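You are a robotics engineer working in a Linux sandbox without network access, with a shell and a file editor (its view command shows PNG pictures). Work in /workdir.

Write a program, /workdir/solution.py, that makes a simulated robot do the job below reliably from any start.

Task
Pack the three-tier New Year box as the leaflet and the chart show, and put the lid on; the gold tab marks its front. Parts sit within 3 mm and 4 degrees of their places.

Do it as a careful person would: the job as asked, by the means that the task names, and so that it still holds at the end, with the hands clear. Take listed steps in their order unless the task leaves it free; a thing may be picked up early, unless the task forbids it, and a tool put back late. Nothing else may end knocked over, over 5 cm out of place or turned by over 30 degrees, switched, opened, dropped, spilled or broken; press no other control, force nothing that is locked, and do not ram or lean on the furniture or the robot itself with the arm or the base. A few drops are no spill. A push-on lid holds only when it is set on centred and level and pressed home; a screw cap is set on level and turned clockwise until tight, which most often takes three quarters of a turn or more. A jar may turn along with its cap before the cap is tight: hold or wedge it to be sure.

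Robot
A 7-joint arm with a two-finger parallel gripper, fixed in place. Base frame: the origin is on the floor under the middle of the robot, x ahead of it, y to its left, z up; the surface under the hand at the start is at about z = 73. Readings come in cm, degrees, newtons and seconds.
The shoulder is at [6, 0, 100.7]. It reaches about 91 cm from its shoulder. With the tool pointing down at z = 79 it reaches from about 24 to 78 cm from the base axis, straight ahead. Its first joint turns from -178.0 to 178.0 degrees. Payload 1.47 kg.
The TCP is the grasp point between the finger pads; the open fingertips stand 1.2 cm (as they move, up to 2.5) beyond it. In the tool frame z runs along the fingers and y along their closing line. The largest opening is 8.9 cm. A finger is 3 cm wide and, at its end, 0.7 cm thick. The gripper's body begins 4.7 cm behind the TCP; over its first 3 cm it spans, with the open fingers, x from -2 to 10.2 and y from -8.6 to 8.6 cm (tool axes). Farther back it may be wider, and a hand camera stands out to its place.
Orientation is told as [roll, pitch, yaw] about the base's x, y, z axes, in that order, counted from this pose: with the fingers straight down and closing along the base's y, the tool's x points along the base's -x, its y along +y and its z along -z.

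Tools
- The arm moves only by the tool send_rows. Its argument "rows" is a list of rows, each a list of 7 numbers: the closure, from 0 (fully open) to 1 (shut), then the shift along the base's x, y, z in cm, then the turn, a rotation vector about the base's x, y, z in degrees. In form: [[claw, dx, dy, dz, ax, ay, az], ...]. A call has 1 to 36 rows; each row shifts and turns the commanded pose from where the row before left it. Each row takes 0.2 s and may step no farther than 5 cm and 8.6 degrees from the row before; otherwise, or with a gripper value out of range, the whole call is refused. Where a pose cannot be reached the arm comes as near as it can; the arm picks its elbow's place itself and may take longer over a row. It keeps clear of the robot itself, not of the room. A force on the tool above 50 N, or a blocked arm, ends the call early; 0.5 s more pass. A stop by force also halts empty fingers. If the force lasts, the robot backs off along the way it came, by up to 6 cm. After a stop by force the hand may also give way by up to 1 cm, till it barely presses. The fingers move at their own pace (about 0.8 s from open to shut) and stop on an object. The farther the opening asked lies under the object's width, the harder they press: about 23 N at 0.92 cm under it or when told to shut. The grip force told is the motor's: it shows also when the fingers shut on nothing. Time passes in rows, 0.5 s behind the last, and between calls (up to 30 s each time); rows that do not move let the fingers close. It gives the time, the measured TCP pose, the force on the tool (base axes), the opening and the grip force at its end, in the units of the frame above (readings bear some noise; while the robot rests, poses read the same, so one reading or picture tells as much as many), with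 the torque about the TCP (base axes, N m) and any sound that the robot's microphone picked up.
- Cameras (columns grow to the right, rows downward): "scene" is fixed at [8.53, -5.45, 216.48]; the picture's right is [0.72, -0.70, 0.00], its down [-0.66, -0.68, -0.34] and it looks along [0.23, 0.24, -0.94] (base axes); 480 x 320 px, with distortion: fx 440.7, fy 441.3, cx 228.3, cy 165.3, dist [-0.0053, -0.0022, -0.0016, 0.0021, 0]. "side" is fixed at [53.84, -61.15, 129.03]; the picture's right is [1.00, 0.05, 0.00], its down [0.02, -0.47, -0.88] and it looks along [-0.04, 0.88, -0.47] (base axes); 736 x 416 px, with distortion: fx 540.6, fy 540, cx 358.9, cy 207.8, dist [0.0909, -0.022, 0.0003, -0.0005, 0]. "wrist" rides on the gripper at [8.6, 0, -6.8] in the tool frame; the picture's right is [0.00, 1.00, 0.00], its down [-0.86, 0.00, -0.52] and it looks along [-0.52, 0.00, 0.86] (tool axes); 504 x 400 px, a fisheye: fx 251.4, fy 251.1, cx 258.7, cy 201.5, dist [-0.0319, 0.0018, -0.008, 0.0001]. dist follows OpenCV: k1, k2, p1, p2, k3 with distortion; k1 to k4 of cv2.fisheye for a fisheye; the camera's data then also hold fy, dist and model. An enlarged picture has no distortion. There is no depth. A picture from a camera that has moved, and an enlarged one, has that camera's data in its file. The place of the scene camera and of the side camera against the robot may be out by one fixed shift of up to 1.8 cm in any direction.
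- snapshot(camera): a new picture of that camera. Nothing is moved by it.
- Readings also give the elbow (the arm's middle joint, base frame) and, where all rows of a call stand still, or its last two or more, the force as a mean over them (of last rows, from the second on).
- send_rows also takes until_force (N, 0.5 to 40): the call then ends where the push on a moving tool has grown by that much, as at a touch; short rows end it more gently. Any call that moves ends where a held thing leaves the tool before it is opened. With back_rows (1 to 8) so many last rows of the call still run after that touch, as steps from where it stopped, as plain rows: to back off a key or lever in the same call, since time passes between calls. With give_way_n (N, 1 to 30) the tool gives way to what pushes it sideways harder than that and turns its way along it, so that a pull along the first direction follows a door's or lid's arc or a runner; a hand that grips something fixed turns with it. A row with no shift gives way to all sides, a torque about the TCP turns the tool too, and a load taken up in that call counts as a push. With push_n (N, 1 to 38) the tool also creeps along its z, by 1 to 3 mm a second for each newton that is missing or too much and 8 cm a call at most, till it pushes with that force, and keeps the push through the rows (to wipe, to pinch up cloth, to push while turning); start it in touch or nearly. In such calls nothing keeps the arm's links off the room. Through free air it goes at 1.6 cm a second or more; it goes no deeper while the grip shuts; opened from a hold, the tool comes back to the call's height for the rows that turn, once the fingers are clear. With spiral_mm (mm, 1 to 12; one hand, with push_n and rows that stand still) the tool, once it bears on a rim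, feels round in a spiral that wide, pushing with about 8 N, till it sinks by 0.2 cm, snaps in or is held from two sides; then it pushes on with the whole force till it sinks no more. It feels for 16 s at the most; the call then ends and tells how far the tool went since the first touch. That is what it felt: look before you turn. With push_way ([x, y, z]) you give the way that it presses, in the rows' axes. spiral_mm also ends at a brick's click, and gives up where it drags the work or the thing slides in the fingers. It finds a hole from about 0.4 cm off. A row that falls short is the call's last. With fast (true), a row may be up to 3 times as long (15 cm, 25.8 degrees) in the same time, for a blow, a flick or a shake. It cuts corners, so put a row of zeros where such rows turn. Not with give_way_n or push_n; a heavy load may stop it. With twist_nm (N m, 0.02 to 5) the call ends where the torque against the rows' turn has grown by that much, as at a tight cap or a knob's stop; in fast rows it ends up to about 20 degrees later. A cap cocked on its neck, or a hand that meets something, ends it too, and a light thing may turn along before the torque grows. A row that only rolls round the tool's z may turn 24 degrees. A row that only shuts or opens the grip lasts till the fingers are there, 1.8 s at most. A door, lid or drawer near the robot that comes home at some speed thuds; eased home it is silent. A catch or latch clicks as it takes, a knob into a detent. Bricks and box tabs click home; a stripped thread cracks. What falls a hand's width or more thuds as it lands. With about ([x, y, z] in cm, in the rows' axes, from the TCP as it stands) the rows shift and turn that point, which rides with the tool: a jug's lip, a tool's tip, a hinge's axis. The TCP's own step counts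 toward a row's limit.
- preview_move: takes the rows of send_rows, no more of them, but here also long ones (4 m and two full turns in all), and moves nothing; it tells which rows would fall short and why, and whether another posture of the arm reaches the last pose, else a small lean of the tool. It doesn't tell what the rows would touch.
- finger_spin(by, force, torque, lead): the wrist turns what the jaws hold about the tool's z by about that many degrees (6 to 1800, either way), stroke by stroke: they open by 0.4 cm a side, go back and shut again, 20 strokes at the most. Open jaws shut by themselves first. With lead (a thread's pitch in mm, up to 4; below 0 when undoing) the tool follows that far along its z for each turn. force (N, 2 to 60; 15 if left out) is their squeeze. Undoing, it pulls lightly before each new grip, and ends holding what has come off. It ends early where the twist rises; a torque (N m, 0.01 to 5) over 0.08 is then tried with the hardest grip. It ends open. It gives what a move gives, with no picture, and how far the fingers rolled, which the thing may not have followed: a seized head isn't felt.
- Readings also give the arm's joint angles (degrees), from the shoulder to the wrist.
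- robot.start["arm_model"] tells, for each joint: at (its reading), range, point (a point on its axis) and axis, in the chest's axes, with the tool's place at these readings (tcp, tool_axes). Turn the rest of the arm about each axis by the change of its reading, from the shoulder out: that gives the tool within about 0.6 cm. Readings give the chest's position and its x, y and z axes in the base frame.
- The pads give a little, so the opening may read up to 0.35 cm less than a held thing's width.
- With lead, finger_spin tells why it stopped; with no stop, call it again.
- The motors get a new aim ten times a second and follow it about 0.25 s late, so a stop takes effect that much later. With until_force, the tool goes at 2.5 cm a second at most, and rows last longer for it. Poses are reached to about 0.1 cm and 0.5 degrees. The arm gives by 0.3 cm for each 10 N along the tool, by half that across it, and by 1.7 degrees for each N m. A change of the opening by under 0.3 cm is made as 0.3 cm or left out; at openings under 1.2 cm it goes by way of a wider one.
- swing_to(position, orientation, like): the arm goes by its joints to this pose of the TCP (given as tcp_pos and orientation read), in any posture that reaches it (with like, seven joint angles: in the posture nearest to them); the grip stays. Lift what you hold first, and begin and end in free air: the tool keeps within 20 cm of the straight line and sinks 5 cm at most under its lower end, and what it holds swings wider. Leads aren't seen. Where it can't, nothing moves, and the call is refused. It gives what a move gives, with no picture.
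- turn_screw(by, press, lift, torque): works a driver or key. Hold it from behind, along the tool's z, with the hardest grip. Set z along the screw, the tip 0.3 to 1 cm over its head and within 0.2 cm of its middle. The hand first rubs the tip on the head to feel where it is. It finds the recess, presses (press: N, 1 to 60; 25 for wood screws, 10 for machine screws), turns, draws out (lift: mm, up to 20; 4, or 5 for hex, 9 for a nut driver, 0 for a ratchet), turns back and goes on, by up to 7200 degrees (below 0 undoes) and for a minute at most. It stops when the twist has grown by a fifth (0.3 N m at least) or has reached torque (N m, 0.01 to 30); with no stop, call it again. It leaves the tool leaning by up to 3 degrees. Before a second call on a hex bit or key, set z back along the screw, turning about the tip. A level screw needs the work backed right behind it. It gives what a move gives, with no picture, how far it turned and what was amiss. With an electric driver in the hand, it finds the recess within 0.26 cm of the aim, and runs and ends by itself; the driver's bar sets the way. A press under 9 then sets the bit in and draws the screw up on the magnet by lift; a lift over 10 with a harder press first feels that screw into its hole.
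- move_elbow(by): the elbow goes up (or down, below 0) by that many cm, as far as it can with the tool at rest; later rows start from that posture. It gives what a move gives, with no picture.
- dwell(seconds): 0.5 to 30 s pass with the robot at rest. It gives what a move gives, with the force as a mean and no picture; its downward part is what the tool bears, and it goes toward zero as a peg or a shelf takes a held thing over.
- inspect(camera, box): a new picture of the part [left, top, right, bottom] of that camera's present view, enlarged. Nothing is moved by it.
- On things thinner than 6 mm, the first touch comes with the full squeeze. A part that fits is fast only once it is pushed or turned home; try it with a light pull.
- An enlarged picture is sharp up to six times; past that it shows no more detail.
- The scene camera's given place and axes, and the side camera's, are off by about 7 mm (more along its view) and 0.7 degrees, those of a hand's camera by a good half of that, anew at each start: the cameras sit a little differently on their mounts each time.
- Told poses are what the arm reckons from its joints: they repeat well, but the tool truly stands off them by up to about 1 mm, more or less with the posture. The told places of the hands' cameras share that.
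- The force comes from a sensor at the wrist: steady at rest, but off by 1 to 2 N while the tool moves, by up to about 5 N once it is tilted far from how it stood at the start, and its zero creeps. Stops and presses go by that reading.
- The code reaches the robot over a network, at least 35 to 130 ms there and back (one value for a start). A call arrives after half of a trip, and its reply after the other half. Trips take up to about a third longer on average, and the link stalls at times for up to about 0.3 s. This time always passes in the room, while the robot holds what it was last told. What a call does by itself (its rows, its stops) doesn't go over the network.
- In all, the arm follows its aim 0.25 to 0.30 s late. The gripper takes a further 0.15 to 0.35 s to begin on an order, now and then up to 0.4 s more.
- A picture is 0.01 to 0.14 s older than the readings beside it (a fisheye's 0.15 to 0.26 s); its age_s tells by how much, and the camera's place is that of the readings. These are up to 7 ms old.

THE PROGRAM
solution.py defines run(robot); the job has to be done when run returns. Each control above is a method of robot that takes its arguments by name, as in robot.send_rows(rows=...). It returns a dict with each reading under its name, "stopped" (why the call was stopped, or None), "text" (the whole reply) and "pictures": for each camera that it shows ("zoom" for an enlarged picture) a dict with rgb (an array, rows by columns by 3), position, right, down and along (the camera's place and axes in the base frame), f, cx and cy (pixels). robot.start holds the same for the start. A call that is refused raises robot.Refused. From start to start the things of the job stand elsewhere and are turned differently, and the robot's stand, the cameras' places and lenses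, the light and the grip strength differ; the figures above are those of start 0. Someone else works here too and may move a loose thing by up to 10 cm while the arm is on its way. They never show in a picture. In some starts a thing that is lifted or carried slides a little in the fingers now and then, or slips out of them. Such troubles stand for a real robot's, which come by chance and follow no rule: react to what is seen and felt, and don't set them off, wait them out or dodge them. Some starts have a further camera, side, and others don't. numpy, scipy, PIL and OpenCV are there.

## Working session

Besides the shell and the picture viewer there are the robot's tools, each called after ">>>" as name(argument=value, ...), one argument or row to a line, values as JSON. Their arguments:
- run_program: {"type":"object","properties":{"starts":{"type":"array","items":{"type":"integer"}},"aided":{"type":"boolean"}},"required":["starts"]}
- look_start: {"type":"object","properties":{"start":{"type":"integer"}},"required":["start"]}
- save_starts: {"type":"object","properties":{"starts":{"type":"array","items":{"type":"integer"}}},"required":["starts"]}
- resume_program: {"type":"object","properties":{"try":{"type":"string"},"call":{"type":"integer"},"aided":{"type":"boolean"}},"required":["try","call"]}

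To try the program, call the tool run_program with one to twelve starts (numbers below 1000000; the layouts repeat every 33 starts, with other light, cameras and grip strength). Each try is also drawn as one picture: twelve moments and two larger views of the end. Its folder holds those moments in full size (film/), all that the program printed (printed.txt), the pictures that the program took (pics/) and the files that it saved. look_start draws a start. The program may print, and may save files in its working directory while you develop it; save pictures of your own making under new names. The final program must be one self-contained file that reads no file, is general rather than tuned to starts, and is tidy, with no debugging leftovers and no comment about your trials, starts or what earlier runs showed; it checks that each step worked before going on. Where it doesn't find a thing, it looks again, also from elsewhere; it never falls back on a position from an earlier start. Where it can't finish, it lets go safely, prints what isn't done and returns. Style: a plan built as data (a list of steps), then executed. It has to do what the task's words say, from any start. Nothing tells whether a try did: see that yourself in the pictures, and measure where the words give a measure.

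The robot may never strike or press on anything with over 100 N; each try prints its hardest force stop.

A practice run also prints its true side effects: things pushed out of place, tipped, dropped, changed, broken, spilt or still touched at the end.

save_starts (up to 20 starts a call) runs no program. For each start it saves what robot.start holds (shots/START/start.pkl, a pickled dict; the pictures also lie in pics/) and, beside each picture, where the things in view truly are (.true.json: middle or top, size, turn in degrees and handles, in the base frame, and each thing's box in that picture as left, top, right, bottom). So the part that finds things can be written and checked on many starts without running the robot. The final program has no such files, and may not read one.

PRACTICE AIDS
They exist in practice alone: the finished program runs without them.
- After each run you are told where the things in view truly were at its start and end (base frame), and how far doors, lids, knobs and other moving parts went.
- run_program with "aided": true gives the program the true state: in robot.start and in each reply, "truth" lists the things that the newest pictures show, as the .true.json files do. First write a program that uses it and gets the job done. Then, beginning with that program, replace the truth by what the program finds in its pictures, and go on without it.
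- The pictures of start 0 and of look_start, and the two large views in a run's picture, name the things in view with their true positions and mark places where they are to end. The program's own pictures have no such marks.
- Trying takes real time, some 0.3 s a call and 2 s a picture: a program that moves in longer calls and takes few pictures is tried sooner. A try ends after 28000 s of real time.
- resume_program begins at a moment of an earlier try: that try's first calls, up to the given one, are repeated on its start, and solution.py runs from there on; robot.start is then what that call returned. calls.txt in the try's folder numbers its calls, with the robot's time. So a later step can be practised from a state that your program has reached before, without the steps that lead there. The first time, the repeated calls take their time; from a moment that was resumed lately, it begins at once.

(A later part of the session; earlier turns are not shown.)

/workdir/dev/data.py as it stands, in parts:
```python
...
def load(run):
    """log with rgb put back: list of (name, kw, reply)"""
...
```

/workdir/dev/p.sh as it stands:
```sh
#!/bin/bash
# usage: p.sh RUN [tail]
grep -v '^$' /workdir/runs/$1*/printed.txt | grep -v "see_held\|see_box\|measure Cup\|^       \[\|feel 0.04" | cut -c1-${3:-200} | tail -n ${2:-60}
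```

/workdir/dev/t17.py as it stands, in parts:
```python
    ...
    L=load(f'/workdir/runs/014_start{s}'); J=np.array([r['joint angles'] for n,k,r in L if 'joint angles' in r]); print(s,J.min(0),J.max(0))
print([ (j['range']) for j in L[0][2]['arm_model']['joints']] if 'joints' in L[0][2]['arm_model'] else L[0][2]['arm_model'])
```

```bash
cd /workdir && cat src/30_camera.py src/37_search.py
```

```text
# ---------------------------------------------------------------- pictures


def fingertip(gap):
    """How far the fingertips stand beyond the TCP at an opening."""
    return float(np.interp(gap, [0.0, 2.0, 3.5, 4.9, 6.5, 7.8, WIDEST], [2.5, 2.48, 2.4, 2.25, 1.95, 1.6, 1.2]))


def finger_blocks(gap):
    """Pad, back rib and links of each finger, as opposite corners in the hand's axes."""
    tip, half = fingertip(gap), gap / 2
    blocks = [((-1.6, half, tip - 4.1), (1.6, half + 0.7, tip)),
              ((-0.8, half + 0.7, tip - 4.4), (0.8, half + 1.4, tip - 0.85))]
    blocks += [((-1.7, half, -7.0), (1.7, min(half + out, 8.6), tip - back)) for out, back in ((2.3, 4.1), (3.4, 4.9), (4.3, 5.7), (5.2, 6.5))]
    return [(np.multiply(low, (1, side, 1)), np.multiply(high, (1, side, 1))) for low, high in blocks for side in (1, -1)]


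class View:
    """A picture of the hand camera, with the place that it was taken from."""

    def __init__(self, picture, hand, gap, camera):
        self.rgb = picture["rgb"].astype(np.float32)
        self.focus = np.array([picture["f"], picture.get("fy", picture["f"])])
        self.middle = np.array([picture["cx"], picture["cy"]])
        self.bend = picture["dist"] if picture.get("model") == "fisheye" else None
        self.axes = hand[:3, :3].T @ np.c_[picture["right"], picture["down"], picture["along"]]
        self.hand, self.gap, self.camera = hand, gap, camera
        self.clear = self.outside_hand()

    @property
    def pose(self):
        return self.hand @ frame(self.camera.seat + self.camera.error[:3], turn(self.camera.error[3:]) @ self.axes)

    @property
    def eye(self):
        return self.pose[:3, 3]

    def bent(self, angle):
        return angle * np.polyval(np.r_[self.bend[::-1], 1.0], angle ** 2)

    def project(self, points):
        pose = self.pose
        local = (np.asarray(points, float) - pose[:3, 3]) @ pose[:3, :3]
        if self.bend is None:
            return local[..., :2] / np.maximum(local[..., 2:], 0.3) * self.focus + self.middle
        across = np.maximum(np.linalg.norm(local[..., :2], axis=-1, keepdims=True), 1e-9)
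        angle = np.minimum(np.arctan2(across, local[..., 2:]), 1.3)
        return local[..., :2] / across * self.bent(angle) * self.focus + self.middle

    def rays(self):
        """The direction in which each pixel looks."""
        offsets = (np.dstack(np.indices(self.rgb.shape[:2])[::-1]) - self.middle) / self.focus
        across, angles = np.linalg.norm(offsets, axis=-1, keepdims=True) + 1e-9, np.linspace(0, 1.3, 131)
        angle = np.arctan(across) if self.bend is None else np.interp(across, self.bent(angles), angles)
        return np.dstack([offsets / across * np.sin(angle), np.cos(angle)]) @ self.pose[:3, :3].T

    def outline(self, points):
        """The pixels that a convex body covers."""
        mask = np.zeros(self.rgb.shape[:2], np.uint8)
        hull = cv2.convexHull(np.clip(self.project(points), -3000, 3000).round().astype(np.int32))
        return cv2.fillConvexPoly(mask, hull, 1) > 0

    def outside_hand(self):
        """The pixels that show the room, not the hand or the lens's dark edge."""
        clear = np.ones(self.rgb.shape[:2], bool)
        for low, high in finger_blocks(self.gap):
            low, high = np.minimum(low, high) - 0.25, np.maximum(low, high) + 0.25
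            clear &= ~self.outline(carry(self.hand, corners(low, high)))
        if self.bend is not None:
            rows, columns = np.indices(clear.shape)
            clear &= (np.hypot(columns - self.middle[0], rows - self.middle[1]) < 0.93 * self.focus[0]) & (rows < 360)
        return clear

    def without(self, points):
        """This view less the pixels that a convex body covers."""
        view = copy.copy(self)
        view.clear = self.clear & ~self.outline(points)
        return view

    def distances(self, parts):
        """For each pixel, how far its ray runs to the first block of some parts."""
        rays, nearest = self.rays(), np.full(self.clear.shape, np.inf)
        for part in parts:
            for block in np.array(part.blocks, float):
                covered = self.outline(carry(part.pose, corners(*block)))
                ends = (block[:, None] - carry(np.linalg.inv(part.pose), self.eye)) / (rays[covered] @ part.pose[:3, :3] + 1e-9)
                nearest[covered] = np.minimum(nearest[covered], ends.min(0).max(-1))
        return nearest

    def read(self, pixels, layer):
        shape = pixels.shape[:-1]
        pixels = pixels.reshape(-1, shape[-1], 2).astype(np.float32)
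        values = cv2.remap(layer, pixels[..., 0], pixels[..., 1], cv2.INTER_LINEAR)
        return values.reshape(shape + layer.shape[2:])

    def logs(self, points):
        """The log colours that this view shows at some points."""
        return np.log(self.read(self.project(points), self.rgb) + 10)


class Camera:
    """The hand camera and what is known of its seat on the hand."""

    def __init__(self, robot, arm):
        self.robot, self.arm = robot, arm
        picture = robot.start["pictures"]["wrist"]
        self.seat = carry(np.linalg.inv(arm.pose), picture["position"])
        self.error = np.zeros(6)
        self.first = View(picture, arm.pose, arm.gap, self)

    def wide(self):
        return View(self.robot.snapshot(camera="wrist")["pictures"]["wrist"], self.arm.pose, self.arm.gap, self)

    def close(self, points):
        """An enlarged picture round the points, or a plain one where that shows them larger."""
        in_hand = carry(np.linalg.inv(self.arm.pose), points)
        pixels = self.first.project(carry(self.first.hand, in_hand))
        limits = np.array(self.first.rgb.shape[1::-1])
        half = np.clip(np.ptp(pixels, axis=0).max() / 2, 40, limits.min() / 2 - 1)
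        middle = np.clip((pixels.min(0) + pixels.max(0)) / 2, half, limits - half - 1)
        box = [int(v) for v in np.r_[middle - half, middle + half]]
        picture = self.robot.inspect(camera="wrist", box=box)["pictures"]["zoom"] if half < 160 else {"f": 0}
        return View(picture, self.arm.pose, self.arm.gap, self) if picture["f"] > self.first.focus[0] else self.wide()


class Sheet:
    """A square of a plane, in cells, that pictures are laid out on."""

    def __init__(self, pose, half, cell):
        steps = np.arange(-round(half / cell), round(half / cell) + 1) * cell
        x, y = np.meshgrid(steps, steps)
        self.cell, self.points = cell, carry(pose, np.stack([x, y, 0 * x], -1))
        self.pose, self.half = pose, steps[-1]

    def distance_from(self, position):
        return np.linalg.norm(self.points[..., :2] - position[:2], axis=-1)

    def laid_out(self, views):
        """The log colours of the views on this sheet, each cell mostly from the view that looks straightest at it."""
        total, weights = np.zeros(self.points.shape), np.zeros(self.points.shape[:2])
        for view in views:
            pixels, rays = view.project(self.points), self.points - view.eye
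            inside = view.read(pixels, cv2.distanceTransform(view.clear.astype(np.uint8), cv2.DIST_L2, 3))
            weight = (np.abs(rays @ self.pose[:3, 2]) / np.linalg.norm(rays, axis=-1)) ** 24 * np.minimum(inside / 8, 1)
            total += weight[..., None] * np.log(view.read(pixels, view.rgb) + 10)
            weights += weight
        unseen = weights < 1e-12
        nearest = tuple(ndimage.distance_transform_edt(unseen, return_distances=False, return_indices=True))
        return (total / np.maximum(weights, 1e-12)[..., None]).astype(np.float32)[nearest]

    def best_places(self, layers, stencil, yaws, allowed, count=1, spacing=4.0):
        """Scores and poses of the allowed places where a stencil matches the layers best."""
        grid = Sheet(frame(), min(11.0, self.half), self.cell).points
        scores = []
        for yaw in yaws:
            local = grid @ turn(UP * yaw)
            weights = stencil(local[..., 0], local[..., 1])
            scores.append(sum(filtered(layer, weight) for layer, weight in zip(layers, weights)))
        best, places = np.where(allowed, np.max(scores, axis=0), -np.inf), []
        for _ in range(count):
            row, column = np.unravel_index(best.argmax(), best.shape)
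            yaw = yaws[int(np.argmax([score[row, column] for score in scores]))]
            places.append((float(best[row, column]), frame(self.points[row, column], self.pose[:3, :3] @ turn(UP * yaw))))
            best[self.distance_from(self.points[row, column]) < spacing] = -np.inf
        return places


def filtered(layer, weights):
    return cv2.filter2D(layer, -1, np.float32(weights))


def mean_over(region):
    return region / region.sum()


def redness(logs):
    return logs[..., 0] - logs[..., 1]


def yellowness(logs):
    return logs[..., 1] - logs[..., 2]


def tones(logs):
    return np.stack([logs[..., 1], redness(logs), yellowness(logs)], -1)


def slopes(logs, cell, blur):
    """The colour gradient's strength (0 to 1) and its direction, as cosine and sine of twice the angle."""
    smooth = tones(cv2.GaussianBlur(logs, (0, 0), blur / cell)) * np.float32([1.0, 1.5, 1.5])
    down, right = np.gradient(smooth, cell, axis=(0, 1))
    energy = (right ** 2 + down ** 2).sum(-1)
    parts = energy, (right ** 2 - down ** 2).sum(-1), 2 * (right * down).sum(-1)
    return [np.float32(part / (energy + 0.004 / blur ** 2)) for part in parts]
# ---------------------------------------------------------------- searching in any attitude


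UNSEEN = 0.3    # the score of a hidden point
HIDDEN = 0.5    # its weight
BLIND = 0.2     # the weight of a view in which all is hidden
DISCORD = 0.6   # what is taken off where the views disagree
LOPSIDED = 0.6  # what is taken off where only one side of an outline shows
TELLING = 0.24  # the score from which a match counts


class Shape:
    """A convex body: points along its edges, each with the two faces that meet there, and spots of known colour.

    A spot is a point, the way it faces, and its tones against the wood's."""
    slack = 0.03

    def __init__(self, vertices, spots, spread):
        hull, rows = ConvexHull(vertices), []
        for (face, corner), other in np.ndenumerate(hull.neighbors):
            ends = hull.points[np.delete(hull.simplices[face], corner)]
            first, second = hull.equations[[face, other], :3]
            if face < other and first @ second < 0.999:
                length = np.linalg.norm(ends[1] - ends[0])
                count = math.ceil(length / 0.7)
                rows += [(ends[0] + (ends[1] - ends[0]) * (k + 0.5) / count, (ends[1] - ends[0]) / length, first, second)
                         for k in range(count)]
        self.points, self.along, *self.faces = np.moveaxis(np.array(rows), 1, 0)
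        self.sharp = (self.faces[0] * self.faces[1]).sum(1) < 0.8
        self.spots, self.facing, self.tones = np.moveaxis(np.array(spots, float), 1, 0)
        self.spread = spread

    def shown(self, eyes):
        """Which points lie on the outline or on a sharp edge in sight, for each eye."""
        first, second = (eyes @ normals.T > (self.points * normals).sum(1) for normals in self.faces)
        return (first != second) | (self.sharp & first)

    def edges(self, eye):
        shown = self.shown(eye)
        return [Edge(self.points[shown], self.along[shown], -sum(self.faces)[shown])]


class Evidence:
    """The edges and tones that a view shows, and what it can't show behind some known parts.

    The edges of those parts count for half. All edges are blurred so as to tell of near misses."""

    def __init__(self, view, middle, wood, parts):
        logs = np.log(view.rgb + 10)
        self.view, self.cell = view, np.linalg.norm(view.eye - middle) / view.focus[0]
        distances = view.distances(parts)
        self.sight = np.where(view.clear, distances + 0.4, 0)
        clear = ndimage.binary_erosion(view.clear)[..., None]
        self.tones = np.where(clear, tones(cv2.blur(logs, (5, 5))) - wood, 9)
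        creases = ndimage.maximum_filter(np.abs(ndimage.laplace(1 / distances)) > 0.005 / view.focus[0], round(0.4 / self.cell) | 1)
        self.sharp = self.edges = np.dstack(slopes(logs, self.cell, 0.07)[1:]) * clear * (1 - 0.5 * creases[..., None])

    def blur(self, by):
        edges = cv2.GaussianBlur(self.sharp, (0, 0), by / self.cell) @ (1, 1j) * (1 + by / 0.15)
        self.edges = np.pad((edges / np.maximum(np.abs(edges), 1))[1:-1, 1:-1], 1)

    def sighted(self, points):
        """The pixels of some points as complex numbers, their cells, and whether they are in sight."""
        pixels = self.view.project(points)
        columns, rows = np.moveaxis(pixels.round().astype(int).clip(0, np.array(self.sight.shape[::-1]) - 1), -1, 0)
        return pixels @ (1, 1j), (rows, columns), np.linalg.norm(points - self.view.eye, axis=-1) < self.sight[rows, columns]

    def along(self, starts, ends):
        """The pixels and directions of some short strokes, and how well edges run along them (nan where hidden)."""
        pixels, cells, in_sight = self.sighted(starts)
        ways = self.view.project(ends) @ (1, 1j) - pixels + 1e-9
        ways /= np.abs(ways)
        return pixels, ways, np.where(in_sight, -(self.edges[cells] / ways ** 2).real, np.nan)

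    def scores(self, shape, poses, every, strokes, stale):
        """How well each of many poses lays a shape on the picture, and how much of it is in sight.

        It goes by strokes at every so many of its points; stale tells how much of the edge at each was there before."""
        eyes = np.einsum("nij,ni->nj", poses[:, :3, :3], self.view.eye - poses[:, :3, 3])
        shown = shape.shown(eyes)[:, ::every] + 1e-6
        pixels, ways, edges = self.along(*strokes)
        share = np.average(~np.isnan(edges), 1, shown)
        shown = np.where(np.isnan(edges), HIDDEN, 1) * shown
        edges = np.nan_to_num(edges - np.clip(edges, 0, stale), nan=UNSEEN)
        outward = 1j * ways * np.sign(((pixels - np.average(pixels, 1, shown)[:, None]) / ways).imag)
        mean = np.average(edges, 1, shown)
        lopsided = np.abs(np.average((edges - mean[:, None]) * outward, 1, shown))
        _, cells, in_sight = self.sighted(carry_all(poses, shape.spots))
        facing = np.maximum(eyes @ shape.facing.T / np.linalg.norm(eyes, axis=1, keepdims=True), 0) + 1e-6
        like = np.where(in_sight, np.exp(-(((self.tones[cells] - shape.tones) / shape.spread) ** 2).sum(-1)), UNSEEN)
        return (mean - LOPSIDED * lopsided) * (0.1 + 0.9 * np.average(like, 1, np.where(in_sight, 1, HIDDEN) * facing)), share


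class Relief:
    """How high some parts stand round a place: the firm ones drawn a little thinner, and all a little thicker."""

    def __init__(self, parts, place):
        self.sheet = Sheet(frame((*place[:2], TABLE)), 30, 0.15)
        self.thin = ndimage.minimum_filter(self.heights([part for part in parts if not part.perches]), 5)
        self.thick = ndimage.maximum_filter(self.heights(parts), 5)

    def heights(self, parts):
        bodies = [carry(part.pose, corners(*block)) for part in parts for block in part.blocks]
        tops = [np.where(distance_to(body, self.sheet.points) > 0, TABLE, body[:, 2].max()) for body in bodies]
        return np.max(tops + [self.sheet.points[..., 2]], axis=0)

    def misfit(self, points):
        """For each set of points, how far it sinks into the relief, and how far its lower half is from resting on it."""
        cells = ((points - self.sheet.points[0, 0]) / self.sheet.cell).round().astype(int).clip(0, len(self.thin) - 1)
        gaps = points[..., 2] - np.array([heights[cells[..., 1], cells[..., 0]] for heights in (self.thin, self.thick)])
        lower = points[..., 2] < points[..., 2].mean(1, keepdims=True) + 0.3
        return -gaps[0].min(1), np.where(lower, np.abs(gaps - 0.35), np.inf).min((0, 2)) - 0.75


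def jiggled(poses, shift, angle, random):
    """Poses shifted and turned at random by about so much."""
    poses = poses.copy()
    poses[:, :3, :3] = turn(random.normal(0, angle, (len(poses), 3))) @ poses[:, :3, :3]
    poses[:, :3, 3] += random.normal(0, shift, (len(poses), 3))
    return poses


def likeliest(shape, poses, evidence, earlier, relief, random):
    """Breeds many poses toward the evidence. Gives the best and its score (0 to 1).

    Edges that the earlier evidence has too don't count, and a pose has to rest on the relief."""
    size = np.linalg.norm(np.ptp(shape.points, axis=0)) / 2

    def rated(poses, every, blur):
        if len(poses) > 5000:
            return np.concatenate([rated(chunk, every, blur) for chunk in np.array_split(poses, 1 + len(poses) // 3000)])
        strokes = [carry_all(poses, points[::every]) for points in (shape.points, shape.points + 0.05 * shape.along)]
        sunk, afloat = relief.misfit(carry_all(poses, shape.points[::min(every, 2)]))
        stale = sum(1.3 / len(earlier) * np.fmax(one.along(*strokes)[2], 0) for one in earlier)
        scores, shares = np.moveaxis([one.scores(shape, poses, every, strokes, stale) for one in evidence], 1, 0)
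        mean = np.average(scores, 0, shares + BLIND)
        doubt = np.sqrt(np.average((scores - mean) ** 2, 0, shares + BLIND))
        return mean - DISCORD * doubt - 0.5 * np.maximum(sunk - 0.25, 0) - 0.3 * np.maximum(afloat - 3 * (blur - 0.06), 0)

    for keep, blur, every in ((5000, 0.4, 7), (2000, 0.35, 3), (800, 0.25, 2), (300, 0.18, 2), (100, 0.12, 1), (30, 0.06, 1)):
        for one in evidence + earlier:
            one.blur(blur if one in evidence else max(blur, 0.12))
        scores = rated(poses, every, blur)
        order = np.argsort(-scores)[:keep]
        poses, scores = poses[order], scores[order]
        for boldness in (3, 1, 1, 0.5) * 5:
            trials = jiggled(poses, 0.6 * blur, 60 * boldness * blur / size, random)
            new = rated(trials, every, blur)
            poses, scores = np.where((new > scores)[:, None, None], trials, poses), np.maximum(new, scores)
    return poses[scores.argmax()], scores.max()
```

```bash
cd /workdir && ls runs | tail -12; ls runs/034_start105*; dev/p.sh 034_start105 70 220; cat dev/show.py; cat dev/debug.py
```

```text
032_start79
033_start79
034_start100
034_start101
034_start102
034_start103
034_start104
034_start105
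034_start106
034_start107
034_start108
034_start99
calls.txt
film
film.png
log.pkl
pics
printed.txt
solution.py
state_110.pkl
state_129.pkl
state_148.pkl
state_167.pkl
state_202.pkl
state_214.pkl
state_267.pkl
state_282.pkl
state_300.pkl
state_319.pkl
state_338.pkl
state_357.pkl
state_376.pkl
state_388.pkl
state_74.pkl
state_92.pkl
views_1.pkl
   [282] STATE step middle tier: divider from left to right
   [284] refine Divider second lower divider: at [ 3.64 57.8  77.54] yaw 130.4 tilt 0.0 d [-0.1  -0.16  0.14] sup 1.00
   [285] lower f4.0: -0.10 over; side [ 0.06 -0.03] [-0.2   0.2  -0.25] F [0.3, -0.2, -0.1] roll -39 
   [294] lower f3.0: 0.76 over; side [ 0.09 -0.03] [-0.1  -0.09 -0.15] F [-0.1, -0.8, 0.8] roll 8 STOP
   [295] lower f6.0: 0.80 over; side [0. 0.] [-0. -0.  0.] F [-0.1, -0.5, 0.6] roll 8 STOP
   [300] refine Divider second lower divider: at [41.65 34.35 84.09] yaw 36.2 tilt 0.0 d [0.21 0.04 0.19] sup 0.95
second lower divider: off [ 0.2  -0.    0.19] turn [ 0.  -0.   0.1] 
done: middle tier: divider from left to right
   [300] STATE step middle tier: divider from front to back
   [302] refine CrossDivider second crossing divider: at [-0.95 53.92 77.5 ] yaw 130.4 tilt 0.0 d [-0.07 -0.15  0.1 ] sup 1.00
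   [303] lower f4.0: -0.03 over; side [-0.01 -0.  ] [ 0.1   0.1  -0.02] F [0.0, -0.3, -0.1] roll -34 
   [312] lower f3.0: 3.50 over; side [0.03 0.06] [-0.1   0.4  -0.06] F [0.0, -0.4, -0.2] roll -85 STOP
   [313] lower f7.0: 0.65 over; side [0.05 0.01] [-0.1  -0.    0.44] F [-0.1, -0.5, 0.5] roll -85 STOP
   [314] lower f6.0: 0.80 over; side [0.02 0.03] [-0.  -0.1 -0. ] F [0.0, -0.5, -0.1] roll -84 STOP
   [319] refine CrossDivider second crossing divider: at [41.37 34.21 83.98] yaw 126.0 tilt 0.0 d [0.07 0.09 0.08] sup 1.00
second crossing divider: off [0.03 0.06 0.08] turn [-0.   0.   0.1] 
done: middle tier: divider from front to back
   [319] STATE step middle tier: black beans
   [325] refine Cup black bean: at [55.53 12.98 76.59] yaw 15.0 tilt 0.0 d [-0.05 -0.15 -0.05] sup 0.70
   [327] lower f4.0: 0.08 over; side [ 0.   -0.02] [ 0.   0.1 -0.1] F [0.1, -0.2, -0.1] roll -0 
   [333] lower f3.0: 0.44 over; side [0.07 0.03] [ 0.   -0.1  -0.23] F [0.1, -0.3, 0.2] roll -42 STOP
   [338] refine Cup black bean: at [46.69 33.46 82.98] yaw 81.0 tilt 0.0 d [ 0.11 -0.02  0.03] sup 0.88
black bean: off [ 0.05 -0.02  0.03] turn [-0.  0.  0.] 
done: middle tier: black beans
   [338] STATE step middle tier: chestnuts
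   [344] refine Cup chestnut: at [55.51 23.59 76.62] yaw 0.0 tilt 0.0 d [-0.09  0.02 -0.05] sup 0.89
   [346] lower f4.0: -0.02 over; side [-0.01 -0.07] [-0.  -0.1 -0. ] F [-0.1, -0.5, -0.2] roll 25 
   [352] lower f3.0: 0.47 over; side [0.04 0.02] [-0.1   0.1  -0.09] F [-0.3, -0.5, 0.2] roll -41 STOP
   [357] refine Cup chestnut: at [40.66 29.04 82.91] yaw 80.9 tilt 0.0 d [ 0.1   0.   -0.04] sup 0.89
chestnut: off [ 0.06 -0.06 -0.04] turn [-0.  0. -0.] 
done: middle tier: chestnuts
   [357] STATE step middle tier: green beans
   [363] refine Cup green bean: at [63.51 17.14 76.58] yaw 15.0 tilt 0.0 d [-0.09 -0.04 -0.11] sup 0.83
   [365] lower f4.0: 0.07 over; side [-0.   -0.05] [-0.1 -0.1  0.2] F [0.3, -0.4, 0.1] roll 2 
   [371] lower f3.0: 0.42 over; side [0.01 0.04] [-0.2  -0.2  -0.05] F [-0.2, -0.5, 0.7] roll -34 STOP
   [376] refine Cup green bean: at [42.43 39.47 82.92] yaw 80.9 tilt 0.0 d [ 0.08 -0.09 -0.03] sup 0.87
green bean: off [ 0.   -0.07 -0.03] turn [0.  0.  0.1] 
done: middle tier: green beans
   [376] STATE step middle tier: salmon roe
   [382] refine Cup salmon roe: at [74.45 -4.19 75.6 ] yaw 0.0 tilt 0.0 d [-0.07 -0.05 -0.13] sup 0.91
   [384] lower f4.0: 0.07 over; side [-0.02  0.04] [-0.   0.1  0.1] F [0.0, -0.4, 0.0] roll -4 
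   [386] send_rows stopped: stopped in row 7: the held thing left the tool; the commanded pose is now the measured one at [74.42, -4.26, 80.91] F [-0.2, -0.1, 0.1] M [0.0, -0.03, 0.0]
salmon roe: the salmon roe slipped out of the fingers
   [388] STATE step middle tier: salmon roe
   [414] likeliest 206000: at [74.61 -8.78 75.47] up [-0.62  0.78  0.04] score 0.50
   [420] likeliest 32660: at [74.65 -8.7  75.5 ] up [-0.6   0.8   0.01] score 0.54
   [420] LOCATED salmon roe middle [74.62 -7.87 75.47] up [ 1. -0.  0.] score 0.54 truth None
   [420] NEXT salmon roe of 56 ways: width 4.55 open 7.0 pick [74.65 -8.35 76.82] up [-0.34 -0.   -0.94] -> place [34.82 16.47 76.47] up [ 0.74  0.   -0.67] part up [-0.37  0.    0.93]
   [422] retrace Cup salmon roe: at [74.57 -8.68 75.32] yaw -86.0 tilt 90.0 d [ 0.15 -0.09 -0.01] sup 0.82
   [422] refine Cup salmon roe: at [74.57 -8.68 75.32] yaw -86.0 tilt 90.0 d [ 0.15 -0.09 -0.01] sup 0.82
   [424] lower f4.0: -0.04 over; side [ 0.07 -0.02] [-0.18  0.   -0.23] F [0.1, -0.2, -0.1] roll 81 
   [428] lower f3.0: 1.53 over; side [ 1.09 -0.03] [-0.14  0.   -0.11] F [0.1, -0.5, -0.6] roll -0 
   [442] refine Cup salmon roe: at [34.07 15.82 75.59] yaw 30.0 tilt 0.0 d [-0.07 -0.05 -0.17] sup 0.90
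   [444] lower f4.0: -0.02 over; side [0.02 0.03] [ 0.   0.  -0.2] F [0.1, -0.3, -0.1] roll -1 
salmon roe: the box is not where it was
   [456] lower f3.0: 0.48 over; side [ 0.   -0.02] [-0.1 -0.1 -0.1] F [0.1, -0.2, 0.2] roll -1 STOP
   [464] refine Cup salmon roe: at [34.07 15.8  75.63] yaw 30.0 tilt 0.0 d [-0.05 -0.1  -0.13] sup 0.90
   [466] lower f4.0: 0.07 over; side [-0.04 -0.01] [ 0.1  0.1 -0.1] F [0.2, -0.1, 0.0] roll -1 
salmon roe: the box is not where it was
   [478] lower f3.0: 0.49 over; side [0.01 0.05] [ 0.2 -0.2  0.1] F [0.0, -0.5, 0.2] roll -1 STOP
   [486] refine Cup salmon roe: at [34.08 15.71 75.59] yaw 30.0 tilt 0.0 d [0.01 0.02 0.02] sup 0.92
   [488] lower f4.0: -0.00 over; side [-0.01  0.  ] [0.2 0.1 0.1] F [0.4, -0.3, -0.1] roll -1 
salmon roe: the box is not where it was
   [500] lower f3.0: 0.51 over; side [-0.06  0.01] [-0.   0.2  0.1] F [0.4, -0.2, -0.2] roll -1 STOP
   [508] refine Cup salmon roe: at [34.08 15.64 75.58] yaw 30.0 tilt 0.0 d [-0.09 -0.09 -0.17] sup 0.89
   [510] lower f4.0: 0.04 over; side [-0.05  0.  ] [ 0.2 -0.2  0. ] F [0.2, -0.3, -0.1] roll -1 
salmon roe: the box is not where it was
Stopped: the box is not where it was. Not done: middle tier: salmon roe; middle tier: check; top tier on; top tier: divider from left to right; top tier: short divider in the front half; top tier: prawns; top tier: fish 
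   [522] lower f3.0: 0.46 over; side [-0.01  0.06] [-0.  -0.  -0.1] F [0.4, -0.5, -0.2] roll -1 STOP
real time 1092 s, cpu 94 s, 525 calls
import sys; from data import *; from mont import montage
run=glob.glob(f'/workdir/runs/{sys.argv[1]}*')[0]; L=load(run); cols=int(sys.argv[2]); w=int(sys.argv[3])
ks=[]
for a in sys.argv[4:]:
    if '-' in a: lo,hi=map(int,a.split('-')); ks+=list(range(lo,min(hi+1,len(L))))
    else: ks.append(int(a))
ks=[k for k in ks if L[k][0] in('snapshot','inspect')]
montage([list(L[k][2]['pictures'].values())[0]['file'] for k in ks],'/workdir/view/m.png',cols,w,ks)
# ---- development prints
np.set_printoptions(precision=2, suppress=True, linewidth=200)
_fit0 = fit
_DBG = []
def _call(): return len(_REC.log) - 1 if _REC else -1
def _wrap(cls, name):
    f = cls.__dict__[name]
    def g(self, *a, **k):
        old = self.pose.copy(); pose, sup = r = f(self, *a, **k); d = np.linalg.inv(old) @ pose
        print(f"   [{_call()}] {name} {type(self).__name__} {self.name}: at {pose[:3,3]} yaw {yaw_of(pose):.1f} tilt {tilt_of(pose):.1f} d {d[:3,3]} sup {sup:.2f}")
        _REC.log[-1][2].setdefault("dbg", []).append((name, type(self).__name__, self.name, old, pose, sup))
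        return r
    setattr(cls, name, g)
for _c in (Part, Rack, Cup, Tray):
    for _n in ("measure", "refine", "retrace"):
        if _n in _c.__dict__: _wrap(_c, _n)
def fit(part, views, guess, freedom, *a):
    pose, sup = _fit0(part, views, guess, freedom, *a)
    import sys as _s; who = _s._getframe(1).f_code.co_name
    if who in ("see_held", "see_box"):
        d = np.linalg.inv(guess) @ pose
        print(f"   [{_call()}] {who} {part.name}: at {pose[:3,3]} yaw {yaw_of(pose):.2f} d {d[:3,3]} {turn_of(d[:3,:3])} sup {sup:.2f}")
        _REC.log[-1][2].setdefault("dbg", []).append((who, type(part).__name__, part.name, guess, pose, sup))
    return pose, sup
_cal0 = calibrate
def calibrate(camera, part, views):
    s = _cal0(camera, part, views); print(f"   [{_call()}] calibrate {s:.2f} {camera.error} {part.position} {yaw_of(part.pose):.1f}")
    _REC.log[-1][2]["camera_error"] = camera.error.copy(); return s
_lower0 = Hand.lower
def _lower(self, goal, pace, force, *a):
    r = _lower0(self, goal, pace, force, *a); d = np.linalg.inv(goal) @ self.pose
    print(f"   [{_call()}] lower f{force}: {r:.2f} over; side {d[:2,3]} {turn_of(d[:3,:3])} F {_REC.log[-1][2]['contact_force']} roll {polar(goal)[3]:.0f} {'STOP' if self.arm.stopped else ''}")
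    return r
Hand.lower = _lower
_unl0 = Cup.unlikeness
def _unl(self, view):
    u = _unl0(self, view); print("      ", [(k, round(v, 2)) for k, v in sorted(u.items(), key=lambda e: e[1])[:2]]); return u
Cup.unlikeness = _unl
_feel0 = Hand.feel
def _feel(self, goal, pace, *a):
    r = _feel0(self, goal, pace, *a); d = np.linalg.inv(goal) @ self.pose
    if not r or pace < 0.1: print(f"   [{_call()}] feel {pace}: {'free' if r else 'STOP'} {d[:3,3]} {turn_of(d[:3,:3])} F {_REC.log[-1][2]['contact_force']}")
    return r
Hand.feel = _feel
_like0 = likeliest
def likeliest(shape, poses, *a):
    pose, score = _like0(shape, poses, *a)
    print(f"   [{_call()}] likeliest {len(poses)}: at {pose[:3,3]} up {pose[2,:3]} score {score:.2f}")
    return pose, score
_loc0 = Finder.locate
def _loc(self, part, place, reach):
    r = _loc0(self, part, place, reach)
    if r[0] > 0.75 * TELLING:
        key = "divider" if isinstance(part, Divider) else "lacquer tier" if isinstance(part, Tier) else part.name.split()[0]
        c = part.hull(pose=r[1]).mean(0); T = [e[2].get("truth") for e in _REC.log[-3:] if e[2].get("truth")]
        t = min([x for x in (T[-1] if T else []) if key in x["name"]], key=lambda x: np.linalg.norm(x["centre"] - c), default=None)
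        print(f"   [{_call()}] LOCATED {part.name} middle {c} up {r[1][2,:3]} score {r[0]:.2f} truth", t and (t["centre"], t["tilt"]))
        _REC.log[-1][2].setdefault("dbg", []).append(("locate", type(part).__name__, part.name, r[1], r[1], 1.0))
    return r
Finder.locate = _loc
_ns0 = Packer.next_stand
def _ns(self, part, ways):
    grip, stance, place = r = _ns0(self, part, ways); a, b = stance @ grip.hand, place @ grip.hand
    print(f"   [{_call()}] NEXT {part.name} of {len(ways)} ways: width {grip.width} open {grip.opening} pick {a[:3,3]} up {a[2,:3]} -> place {b[:3,3]} up {b[2,:3]} part up {place[2,:3]}")
    return r
Packer.next_stand = _ns
_wd0 = Scene.way_to_drag
def _wd(self, part):
    t = _time.process_time(); r = _wd0(self, part); print(f"   [{_call()}] DRAG {part.name}", r and (r[0][:3, 3], r[0][2, :3], r[1][:3, 3] - part.position), "%.0f s" % (_time.process_time() - t)); return r
Scene.way_to_drag = _wd
_wn0 = Scene.way_to_nudge
def _wn(self, part, goal):
    r = _wn0(self, part, goal); print(f"   [{_call()}] NUDGE {part.name}", r and (r[0][:3, 3], r[0][2, :3]), goal[:3, 3] - part.position, "turn %.0f" % angle_between(goal, part.pose)); return r
Scene.way_to_nudge = _wn
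_fits0 = Part.fits
def _fits(self, off):
    r = _fits0(self, off); print(f"{self.name}: off {off[:3, 3]} turn {turn_of(off[:3, :3]).round(1)}", "" if r else "MISFIT"); return r
Part.fits = _fits
_loc1, _LOCS = Finder.locate, [0, 0]
def _loc2(self, part, place, reach):
    r = _loc1(self, part, place, reach); _LOCS[0] = 0 if r[0] > TELLING else _LOCS[0] + 1; _LOCS[1] += 1
    if _LOCS[0] > 9 or _LOCS[1] > 30: raise Missing("DEV CAP on searches")
    return r
Finder.locate = _loc2
_fb0 = Finder.still_stands
def _fb(self, part):
    r = _fb0(self, part)
    if isinstance(part, Divider): print(f"   [{_call()}] FELL BACK {part.name}", r)
    return r
Finder.still_stands = _fb
```

```bash
cd /workdir && sed -n '386,462p' runs/034_start105/calls.txt | cut -c1-170; cat dev/data.py | head -30; grep -n "see_box" runs/034_start105/printed.txt | tail -12 | cut -c1-200
```

```text
386 778.4 s send_rows
387 779.6 s send_rows
388 782.0 s send_rows
389 784.4 s send_rows
390 784.5 s snapshot
391 787.1 s send_rows
392 787.1 s inspect
393 789.9 s send_rows
394 790.0 s inspect
395 792.9 s send_rows
396 793.0 s inspect
397 794.8 s send_rows
398 794.8 s inspect
399 797.8 s send_rows
400 797.8 s inspect
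401 800.0 s send_rows
402 800.0 s inspect
403 803.4 s send_rows
404 803.5 s inspect
405 805.5 s send_rows
406 805.5 s inspect
407 807.7 s send_rows
408 807.8 s inspect
409 810.8 s send_rows
410 810.8 s inspect
411 812.8 s send_rows
412 812.9 s inspect
413 814.9 s send_rows
414 814.9 s inspect
415 833.3 s send_rows
416 833.4 s inspect
417 835.4 s send_rows
418 835.4 s inspect
419 837.4 s send_rows
420 837.5 s inspect
421 854.7 s send_rows
422 854.8 s inspect
423 856.2 s send_rows
424 860.2 s send_rows
425 862.2 s send_rows
426 864.2 s send_rows
427 870.2 s send_rows
428 877.2 s send_rows
429 878.4 s send_rows
430 879.2 s send_rows
431 880.0 s send_rows
432 884.2 s swing_to
433 886.2 s send_rows
434 886.2 s snapshot
435 887.5 s send_rows
436 887.5 s inspect
437 892.4 s send_rows
438 892.5 s inspect
439 896.9 s send_rows
440 896.9 s inspect
441 900.7 s send_rows
442 900.8 s inspect
443 902.2 s send_rows
444 906.2 s send_rows
445 908.1 s send_rows
446 910.1 s send_rows
447 912.9 s send_rows
448 913.0 s snapshot
449 915.7 s send_rows
450 915.7 s snapshot
451 920.6 s send_rows
452 920.6 s snapshot
453 923.6 s send_rows
454 923.7 s snapshot
455 927.7 s send_rows
456 934.4 s send_rows
457 935.6 s send_rows
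458 937.2 s send_rows
459 942.1 s send_rows
460 942.2 s inspect
461 946.4 s send_rows
462 946.4 s inspect
import glob, pickle, cv2, numpy as np, json, os
def load(run):
    """log with rgb put back: list of (name, kw, reply)"""
    L = pickle.load(open(f'{run}/log.pkl', 'rb'))
    files = sorted((f for f in glob.glob(f'{run}/pics/*.png') if not os.path.basename(f).startswith('000_')), key=lambda f: int(os.path.basename(f).split('_')[0]))
    k = 0
    for name, kw, r in L:
        if name in ('snapshot', 'inspect') and 'pictures' in r:
            for p in r['pictures'].values():
                p['file'] = files[k]; k += 1
    return L
def with_rgb(p):
    p = dict(p); p['rgb'] = cv2.imread(p['file'])[..., ::-1].copy(); return p
def survey_run(s): return glob.glob(f'/workdir/runs/01[12]_start{s}')[0]
def things(L):
    out = {}
    for name, kw, r in L:
        t = r.get('truth')
        if not t: continue
        for x in (t if isinstance(t, list) else t.get('things', [])):
            out[(x['name'], tuple(np.round(x['centre'], 0)))] = x
    return list(out.values())
```

View /workdir/runs/034_start105/film.png

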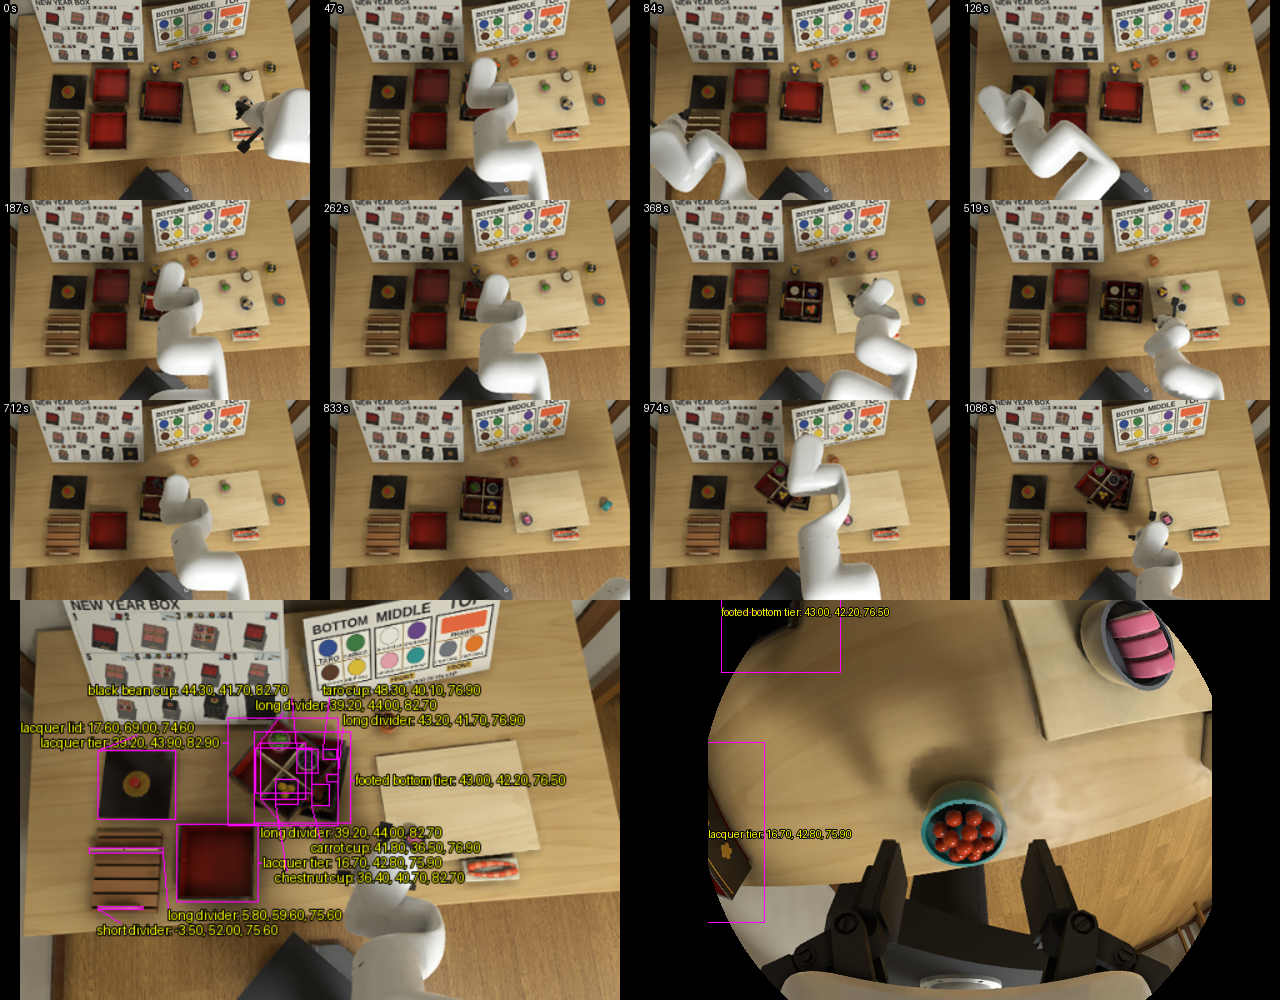

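```bash
cd /workdir/dev && cat > t60.py <<'E'
import sys; from data import *
L=load(glob.glob('/workdir/runs/034_start105')[0])
for k in range(420,450):
    n,kw,r=L[k]
    t=r.get('truth') or []
    b=[(x['name'],np.round(x['centre'],1).tolist(),x.get('turn')) for x in t if 'tier' in x['name']]
    print(k,n,r.get('tcp_pos'),r.get('orientation'),r.get('contact_force'),r.get('joint angles'),r.get('elbow'),r.get('stopped'),b if n!='send_rows' else len(kw['rows']))
E
python3 t60.py | cut -c1-330
```

```text
420 inspect None None None None None None [('footed bottom tier', [41.1, 34.4, 76.5], None), ('lacquer tier', [16.7, 42.8, 75.9], None), ('lacquer tier', [41.4, 34.2, 82.3], None)]
421 send_rows [74.44, -3.93, 81.78] [0.1, -20.0, 92.5] [0.1, -0.3, 0.0] [-11.8, 58.8, 4.5, 53.4, 16.4, 72.9, 72.7] [33.29, -5.29, 111.39] None 22
422 inspect None None None None None None [('footed bottom tier', [41.1, 34.4, 76.5], None), ('lacquer tier', [16.7, 42.8, 75.9], None), ('lacquer tier', [41.4, 34.2, 82.3], None)]
423 send_rows [74.51, -8.37, 81.75] [0.1, -20.0, 92.5] [0.0, -0.2, 0.3] [-15.0, 62.9, 4.0, 45.8, 16.0, 77.5, 70.2] [33.59, -6.99, 109.4] None 4
424 send_rows [74.58, -8.4, 76.63] [0.1, -20.0, 92.5] [0.1, -0.2, -0.1] [-14.8, 66.8, 4.0, 47.0, 16.3, 72.6, 68.7] [34.11, -7.12, 107.4] None 17
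425 send_rows [74.57, -8.4, 76.62] [0.1, -20.0, 92.0] [0.2, -0.2, 0.0] [-14.8, 66.4, 3.9, 47.6, 16.5, 72.1, 69.0] [34.11, -7.0, 107.61] None 1
426 send_rows [74.62, -8.39, 81.1] [0.1, -20.0, 92.0] [0.4, -0.1, -0.8] [-14.8, 63.4, 3.8, 45.9, 16.3, 76.7, 70.4] [33.7, -7.0, 109.13] None 7
427 send_rows [34.81, 16.49, 82.0] [-0.7, 47.9, -150.7] [0.1, -0.2, -0.6] [-7.0, -23.7, 48.8, 168.8, 165.1, 20.8, -146.4] [-1.98, 5.0, 128.9] None 25
428 send_rows [34.81, 16.49, 77.54] [0.0, 48.0, -150.2] [0.1, -0.5, -0.6] [-31.6, -11.3, 68.4, 168.4, 176.0, 31.9, -164.4] [5.31, 6.23, 129.8] None 32
429 send_rows [34.81, 16.49, 77.54] [0.0, 48.0, -150.2] [0.2, -0.5, -0.2] [-31.6, -11.3, 68.4, 168.4, 176.0, 31.9, -164.4] [5.31, 6.23, 129.8] None 1
430 send_rows [34.81, 16.49, 77.54] [0.0, 48.0, -150.2] [0.2, -0.5, -0.1] [-31.6, -11.3, 68.4, 168.4, 176.0, 31.9, -164.4] [5.31, 6.23, 129.8] None 7
431 send_rows [34.81, 16.49, 77.54] [0.0, 48.0, -150.2] [0.2, -0.5, -0.1] [-31.6, -11.3, 68.4, 168.4, 176.0, 31.9, -164.4] [5.31, 6.23, 129.8] None 8
432 swing_to [45.07, 22.31, 105.04] [-0.2, 0.0, -150.4] [-0.1, 0.0, -0.1] [26.9, -5.7, 2.6, 109.5, 0.5, 76.2, -0.2] [7.9, 1.3, 130.4] None [('footed bottom tier', [43.0, 42.2, 76.5], None), ('lacquer tier', [16.7, 42.8, 75.9], None), ('lacquer tier', [39.2, 43.9, 82.9], None)]
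433 send_rows [35.52, 16.95, 107.91] [0.3, 25.9, -149.9] [0.3, -0.3, -0.2] [29.8, -48.8, 0.2, 146.9, -0.1, 55.9, -0.1] [-10.21, -9.2, 123.92] None 7
434 snapshot None None None None None None [('footed bottom tier', [43.0, 42.2, 76.5], None), ('lacquer tier', [16.7, 42.8, 75.9], None), ('lacquer tier', [39.2, 43.9, 82.9], None)]
435 send_rows [35.42, 17.09, 107.93] [0.3, 25.9, -149.9] [0.3, -0.3, -0.2] [29.8, -48.8, 0.4, 146.9, 0.0, 56.0, 0.2] [-10.21, -9.2, 123.92] None 2
436 inspect None None None None None None [('footed bottom tier', [43.0, 42.2, 76.5], None), ('lacquer tier', [16.7, 42.8, 75.9], None), ('lacquer tier', [39.2, 43.9, 82.9], None)]
437 send_rows [34.03, 15.89, 87.33] [0.1, 0.1, 120.3] [0.0, -0.3, 0.3] [6.0, -22.7, 24.0, 154.1, 12.2, 47.6, 79.8] [-1.11, 1.39, 129.59] None 19
438 inspect None None None None None None [('footed bottom tier', [43.0, 42.2, 76.5], None), ('lacquer tier', [16.7, 42.8, 75.9], None), ('lacquer tier', [39.2, 43.9, 82.9], None)]
439 send_rows [34.07, 15.92, 83.11] [0.0, 0.1, -150.2] [0.1, -0.2, 0.4] [21.4, -14.6, 8.7, 157.2, 3.6, 37.2, -2.9] [3.48, -0.11, 130.39] None 19
440 inspect None None None None None None [('footed bottom tier', [43.0, 42.2, 76.5], None), ('lacquer tier', [16.7, 42.8, 75.9], None), ('lacquer tier', [39.2, 43.9, 82.9], None)]
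441 send_rows [30.25, 13.61, 81.37] [0.0, 0.0, -150.2] [-0.1, -0.2, 0.0] [22.1, -21.0, 8.4, 166.5, 5.3, 34.4, -4.3] [0.5, -1.39, 129.9] None 12
442 inspect None None None None None None [('footed bottom tier', [43.0, 42.2, 76.5], None), ('lacquer tier', [16.7, 42.8, 75.9], None), ('lacquer tier', [39.2, 43.9, 82.9], None)]
443 send_rows [34.14, 15.77, 81.35] [0.0, 0.0, -149.8] [-0.1, -0.3, -0.2] [20.8, -11.4, 9.0, 158.0, 3.3, 33.3, -3.4] [5.11, 0.49, 130.39] None 4
444 send_rows [34.1, 15.8, 76.26] [0.0, 0.0, -149.8] [0.1, -0.3, -0.1] [19.9, -0.5, 9.5, 159.2, 0.2, 21.2, -1.0] [10.4, 2.49, 129.99] None 17
445 send_rows [34.1, 15.81, 76.27] [0.0, 0.0, -149.7] [0.2, -0.3, 0.0] [19.9, -0.5, 9.5, 159.2, 0.2, 21.2, -1.0] [10.31, 2.5, 130.0] None 1
446 send_rows [34.09, 15.82, 80.77] [0.0, 0.0, -149.7] [0.1, -0.2, -0.9] [20.6, -10.3, 9.3, 158.3, 3.2, 31.8, -3.1] [5.59, 0.71, 130.51] None 7
447 send_rows [36.31, 35.19, 89.68] [0.2, 0.0, -99.3] [0.1, -0.5, -0.8] [32.6, 3.9, 16.9, 124.7, -1.6, 51.4, -30.2] [11.11, 5.1, 129.6] None 11
448 snapshot None None None None None None [('footed bottom tier', [43.0, 42.2, 76.5], None), ('lacquer tier', [16.7, 42.8, 75.9], None), ('lacquer tier', [39.2, 43.9, 82.9], None)]
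449 send_rows [41.61, 34.3, 101.17] [-0.2, 0.0, -66.1] [0.1, -0.2, -0.7] [27.6, 3.5, 16.8, 105.5, -1.0, 71.3, -69.3] [11.29, 4.51, 129.61] None 10
```

```bash
cd /workdir/dev && cat > t60.py <<'E'
import sys; from data import *
L=load(glob.glob('/workdir/runs/034_start105')[0])
for k in range(427,433):
    n,kw,r=L[k]
    print(k,n,r.get('text')[:900].replace('\n',' | '))
    if k in (430,431): print(np.round(kw['rows'],2)[:2])
print(L[0][2]['arm_model'])
E
python3 t60.py | cut -c1-1800
```

```text
427 send_rows time: 870.2 | tcp_pos: [34.81, 16.49, 82.0] | orientation: [-0.7, 47.9, -150.7] | contact_force: [0.1, -0.2, -0.6] | moment: [0.0, -0.01, 0.03] | finger_gap: 4.56 | grasp_force: 16.6 | joint angles: [-7.0, -23.7, 48.8, 168.8, 165.1, 20.8, -146.4] | elbow: [-1.98, 5.0, 128.9] | joints allow a turn about the tool's z of: [340.0, -10.0] | chest position: [0.01, 0.0, 100.7] | chest axes: [[1.0, 0.0, 0.0], [0.0, 1.0, 0.0], [0.0, 0.0, 1.0]]
428 send_rows time: 877.2 | tcp_pos: [34.81, 16.49, 77.54] | orientation: [0.0, 48.0, -150.2] | contact_force: [0.1, -0.5, -0.6] | moment: [0.03, -0.01, 0.06] | finger_gap: 4.56 | grasp_force: 16.9 | joint angles: [-31.6, -11.3, 68.4, 168.4, 176.0, 31.9, -164.4] | elbow: [5.31, 6.23, 129.8] | joints allow a turn about the tool's z of: [340.0, 0.0] | chest position: [0.01, 0.0, 100.7] | chest axes: [[1.0, 0.0, 0.0], [0.0, 1.0, 0.0], [0.0, 0.0, 1.0]]
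429 send_rows time: 878.4 | tcp_pos: [34.81, 16.49, 77.54] | orientation: [0.0, 48.0, -150.2] | contact_force: [0.2, -0.5, -0.2] | mean force: [0.18, -0.52, -0.27] | moment: [0.04, -0.02, 0.06] | finger_gap: 5.76 | grasp_force: 0.0 | joint angles: [-31.6, -11.3, 68.4, 168.4, 176.0, 31.9, -164.4] | elbow: [5.31, 6.23, 129.8] | joints allow a turn about the tool's z of: [340.0, 0.0] | chest position: [0.01, 0.0, 100.7] | chest axes: [[1.0, 0.0, 0.0], [0.0, 1.0, 0.0], [0.0, 0.0, 1.0]]
430 send_rows time: 879.2 | tcp_pos: [34.81, 16.49, 77.54] | orientation: [0.0, 48.0, -150.2] | contact_force: [0.2, -0.5, -0.1] | moment: [0.04, -0.01, 0.06] | finger_gap: 5.76 | grasp_force: 0.0 | joint angles: [-31.6, -11.3, 68.4, 168.4, 176.0, 31.9, -164.4] | elbow: [5.31, 6.23, 129.8] | out of reach, approached as far as the arm can: row 1 (row 1: the arm would meet the robot's body; short by 2.3 cm and 0.0 degrees) | joints allow a turn about the tool's z of: [340.0, 0.0] | chest position: [0.01, 0.0, 100.7] | chest axes: [[1.0, 0.0, 0.0], [0.0, 1.0, 0.0], [0.0, 0.0, 1.0]]
[[ 0.35 -0.06 -0.02  2.28 -0.08 -0.05 -0.02]
 [ 0.35  0.    0.    0.85  0.    0.    0.  ]]
431 send_rows time: 880.0 | tcp_pos: [34.81, 16.49, 77.54] | orientation: [0.0, 48.0, -150.2] | contact_force: [0.2, -0.5, -0.1] | moment: [0.04, -0.01, 0.07] | finger_gap: 5.76 | grasp_force: 0.1 | joint angles: [-31.6, -11.3, 68.4, 168.4, 176.0, 31.9, -164.4] | elbow: [5.31, 6.23, 129.8] | out of reach, approached as far as the arm can: row 1 (row 1: the arm would meet the robot's body; short by 3.2 cm and 0.0 degrees) | joints allow a turn about the tool's z of: [340.0, 0.0] | chest position: [0.01, 0.0, 100.7] | chest axes: [[1.0, 0.0, 0.0], [0.0, 1.0, 0.0], [0.0, 0.0, 1.0]]
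[[ 0.35 -0.   -0.   -3.24  0.    0.    0.  ]
 [ 0.35  0.    0.    1.82  0.    0.    0.  ]]
432 swing_to time: 884.2 | tcp_pos: [45.07, 22.31, 105.04] | orientation: [-0.2, 0.0, -150.4] | contact_force: [-0.1, 0.0, -0.1] | moment: [-0.02, -0.01, 0.01] | finger_gap: 5.76 | grasp_force: 0.1 | joint angles: [26.9, -5.7, 2.6, 109.5, 0.5, 76.2, -0.2] | elbow: [7.9, 1.3, 130.4] | chest position: [0.01, 0.0, 100.7] | chest axes: [[1.0, 0.0, 0.0], [0.0, 1.0, 0.0], [0.0, 0.0, 1.0]]
{'at': [86.19, -36.9, -59.33, 111.84, -31.05, 89.18, -146.67], 'range': [[-175.0, 175.0], [-116.0, 118.0], [-175.0, 175.0], [-3.0, 181.0], [-175.0, 175.0], [-95.0, 178.0], [-175.0, 175.0]], 'point': [[6.0, 0.0, 0.0], [6.0, 0.0, 0.0], [4.83, -17.55, 23.43], [9.48, -15.72, 25.04], [40.4, -0.26, 31.22], [40.4, -0.26, 31.22], [46.76, 3.91, 21.53]], 'axis': [[0.0, 0.0, 1.0], [-0.9978, 0.0665, 0.0], [-0.0399, -0.5991, 0.7997], [-0.4633, 0.7202, 0.5164], [0.8366, 0.5477, -0.0132], [-0.5477, 0.8367, 0.0007], [0.0005, 0.0012, -1.0]], 'slides': [False, False, False, False, False, False, False], 'tcp': [46.77, 3.93, 6.55], 'tool_axes': [[-1.0, 0.002, -0.0005], [0.002, 1.0, 0.0012], [0.0005, 0.0012, -1.0]]}
```

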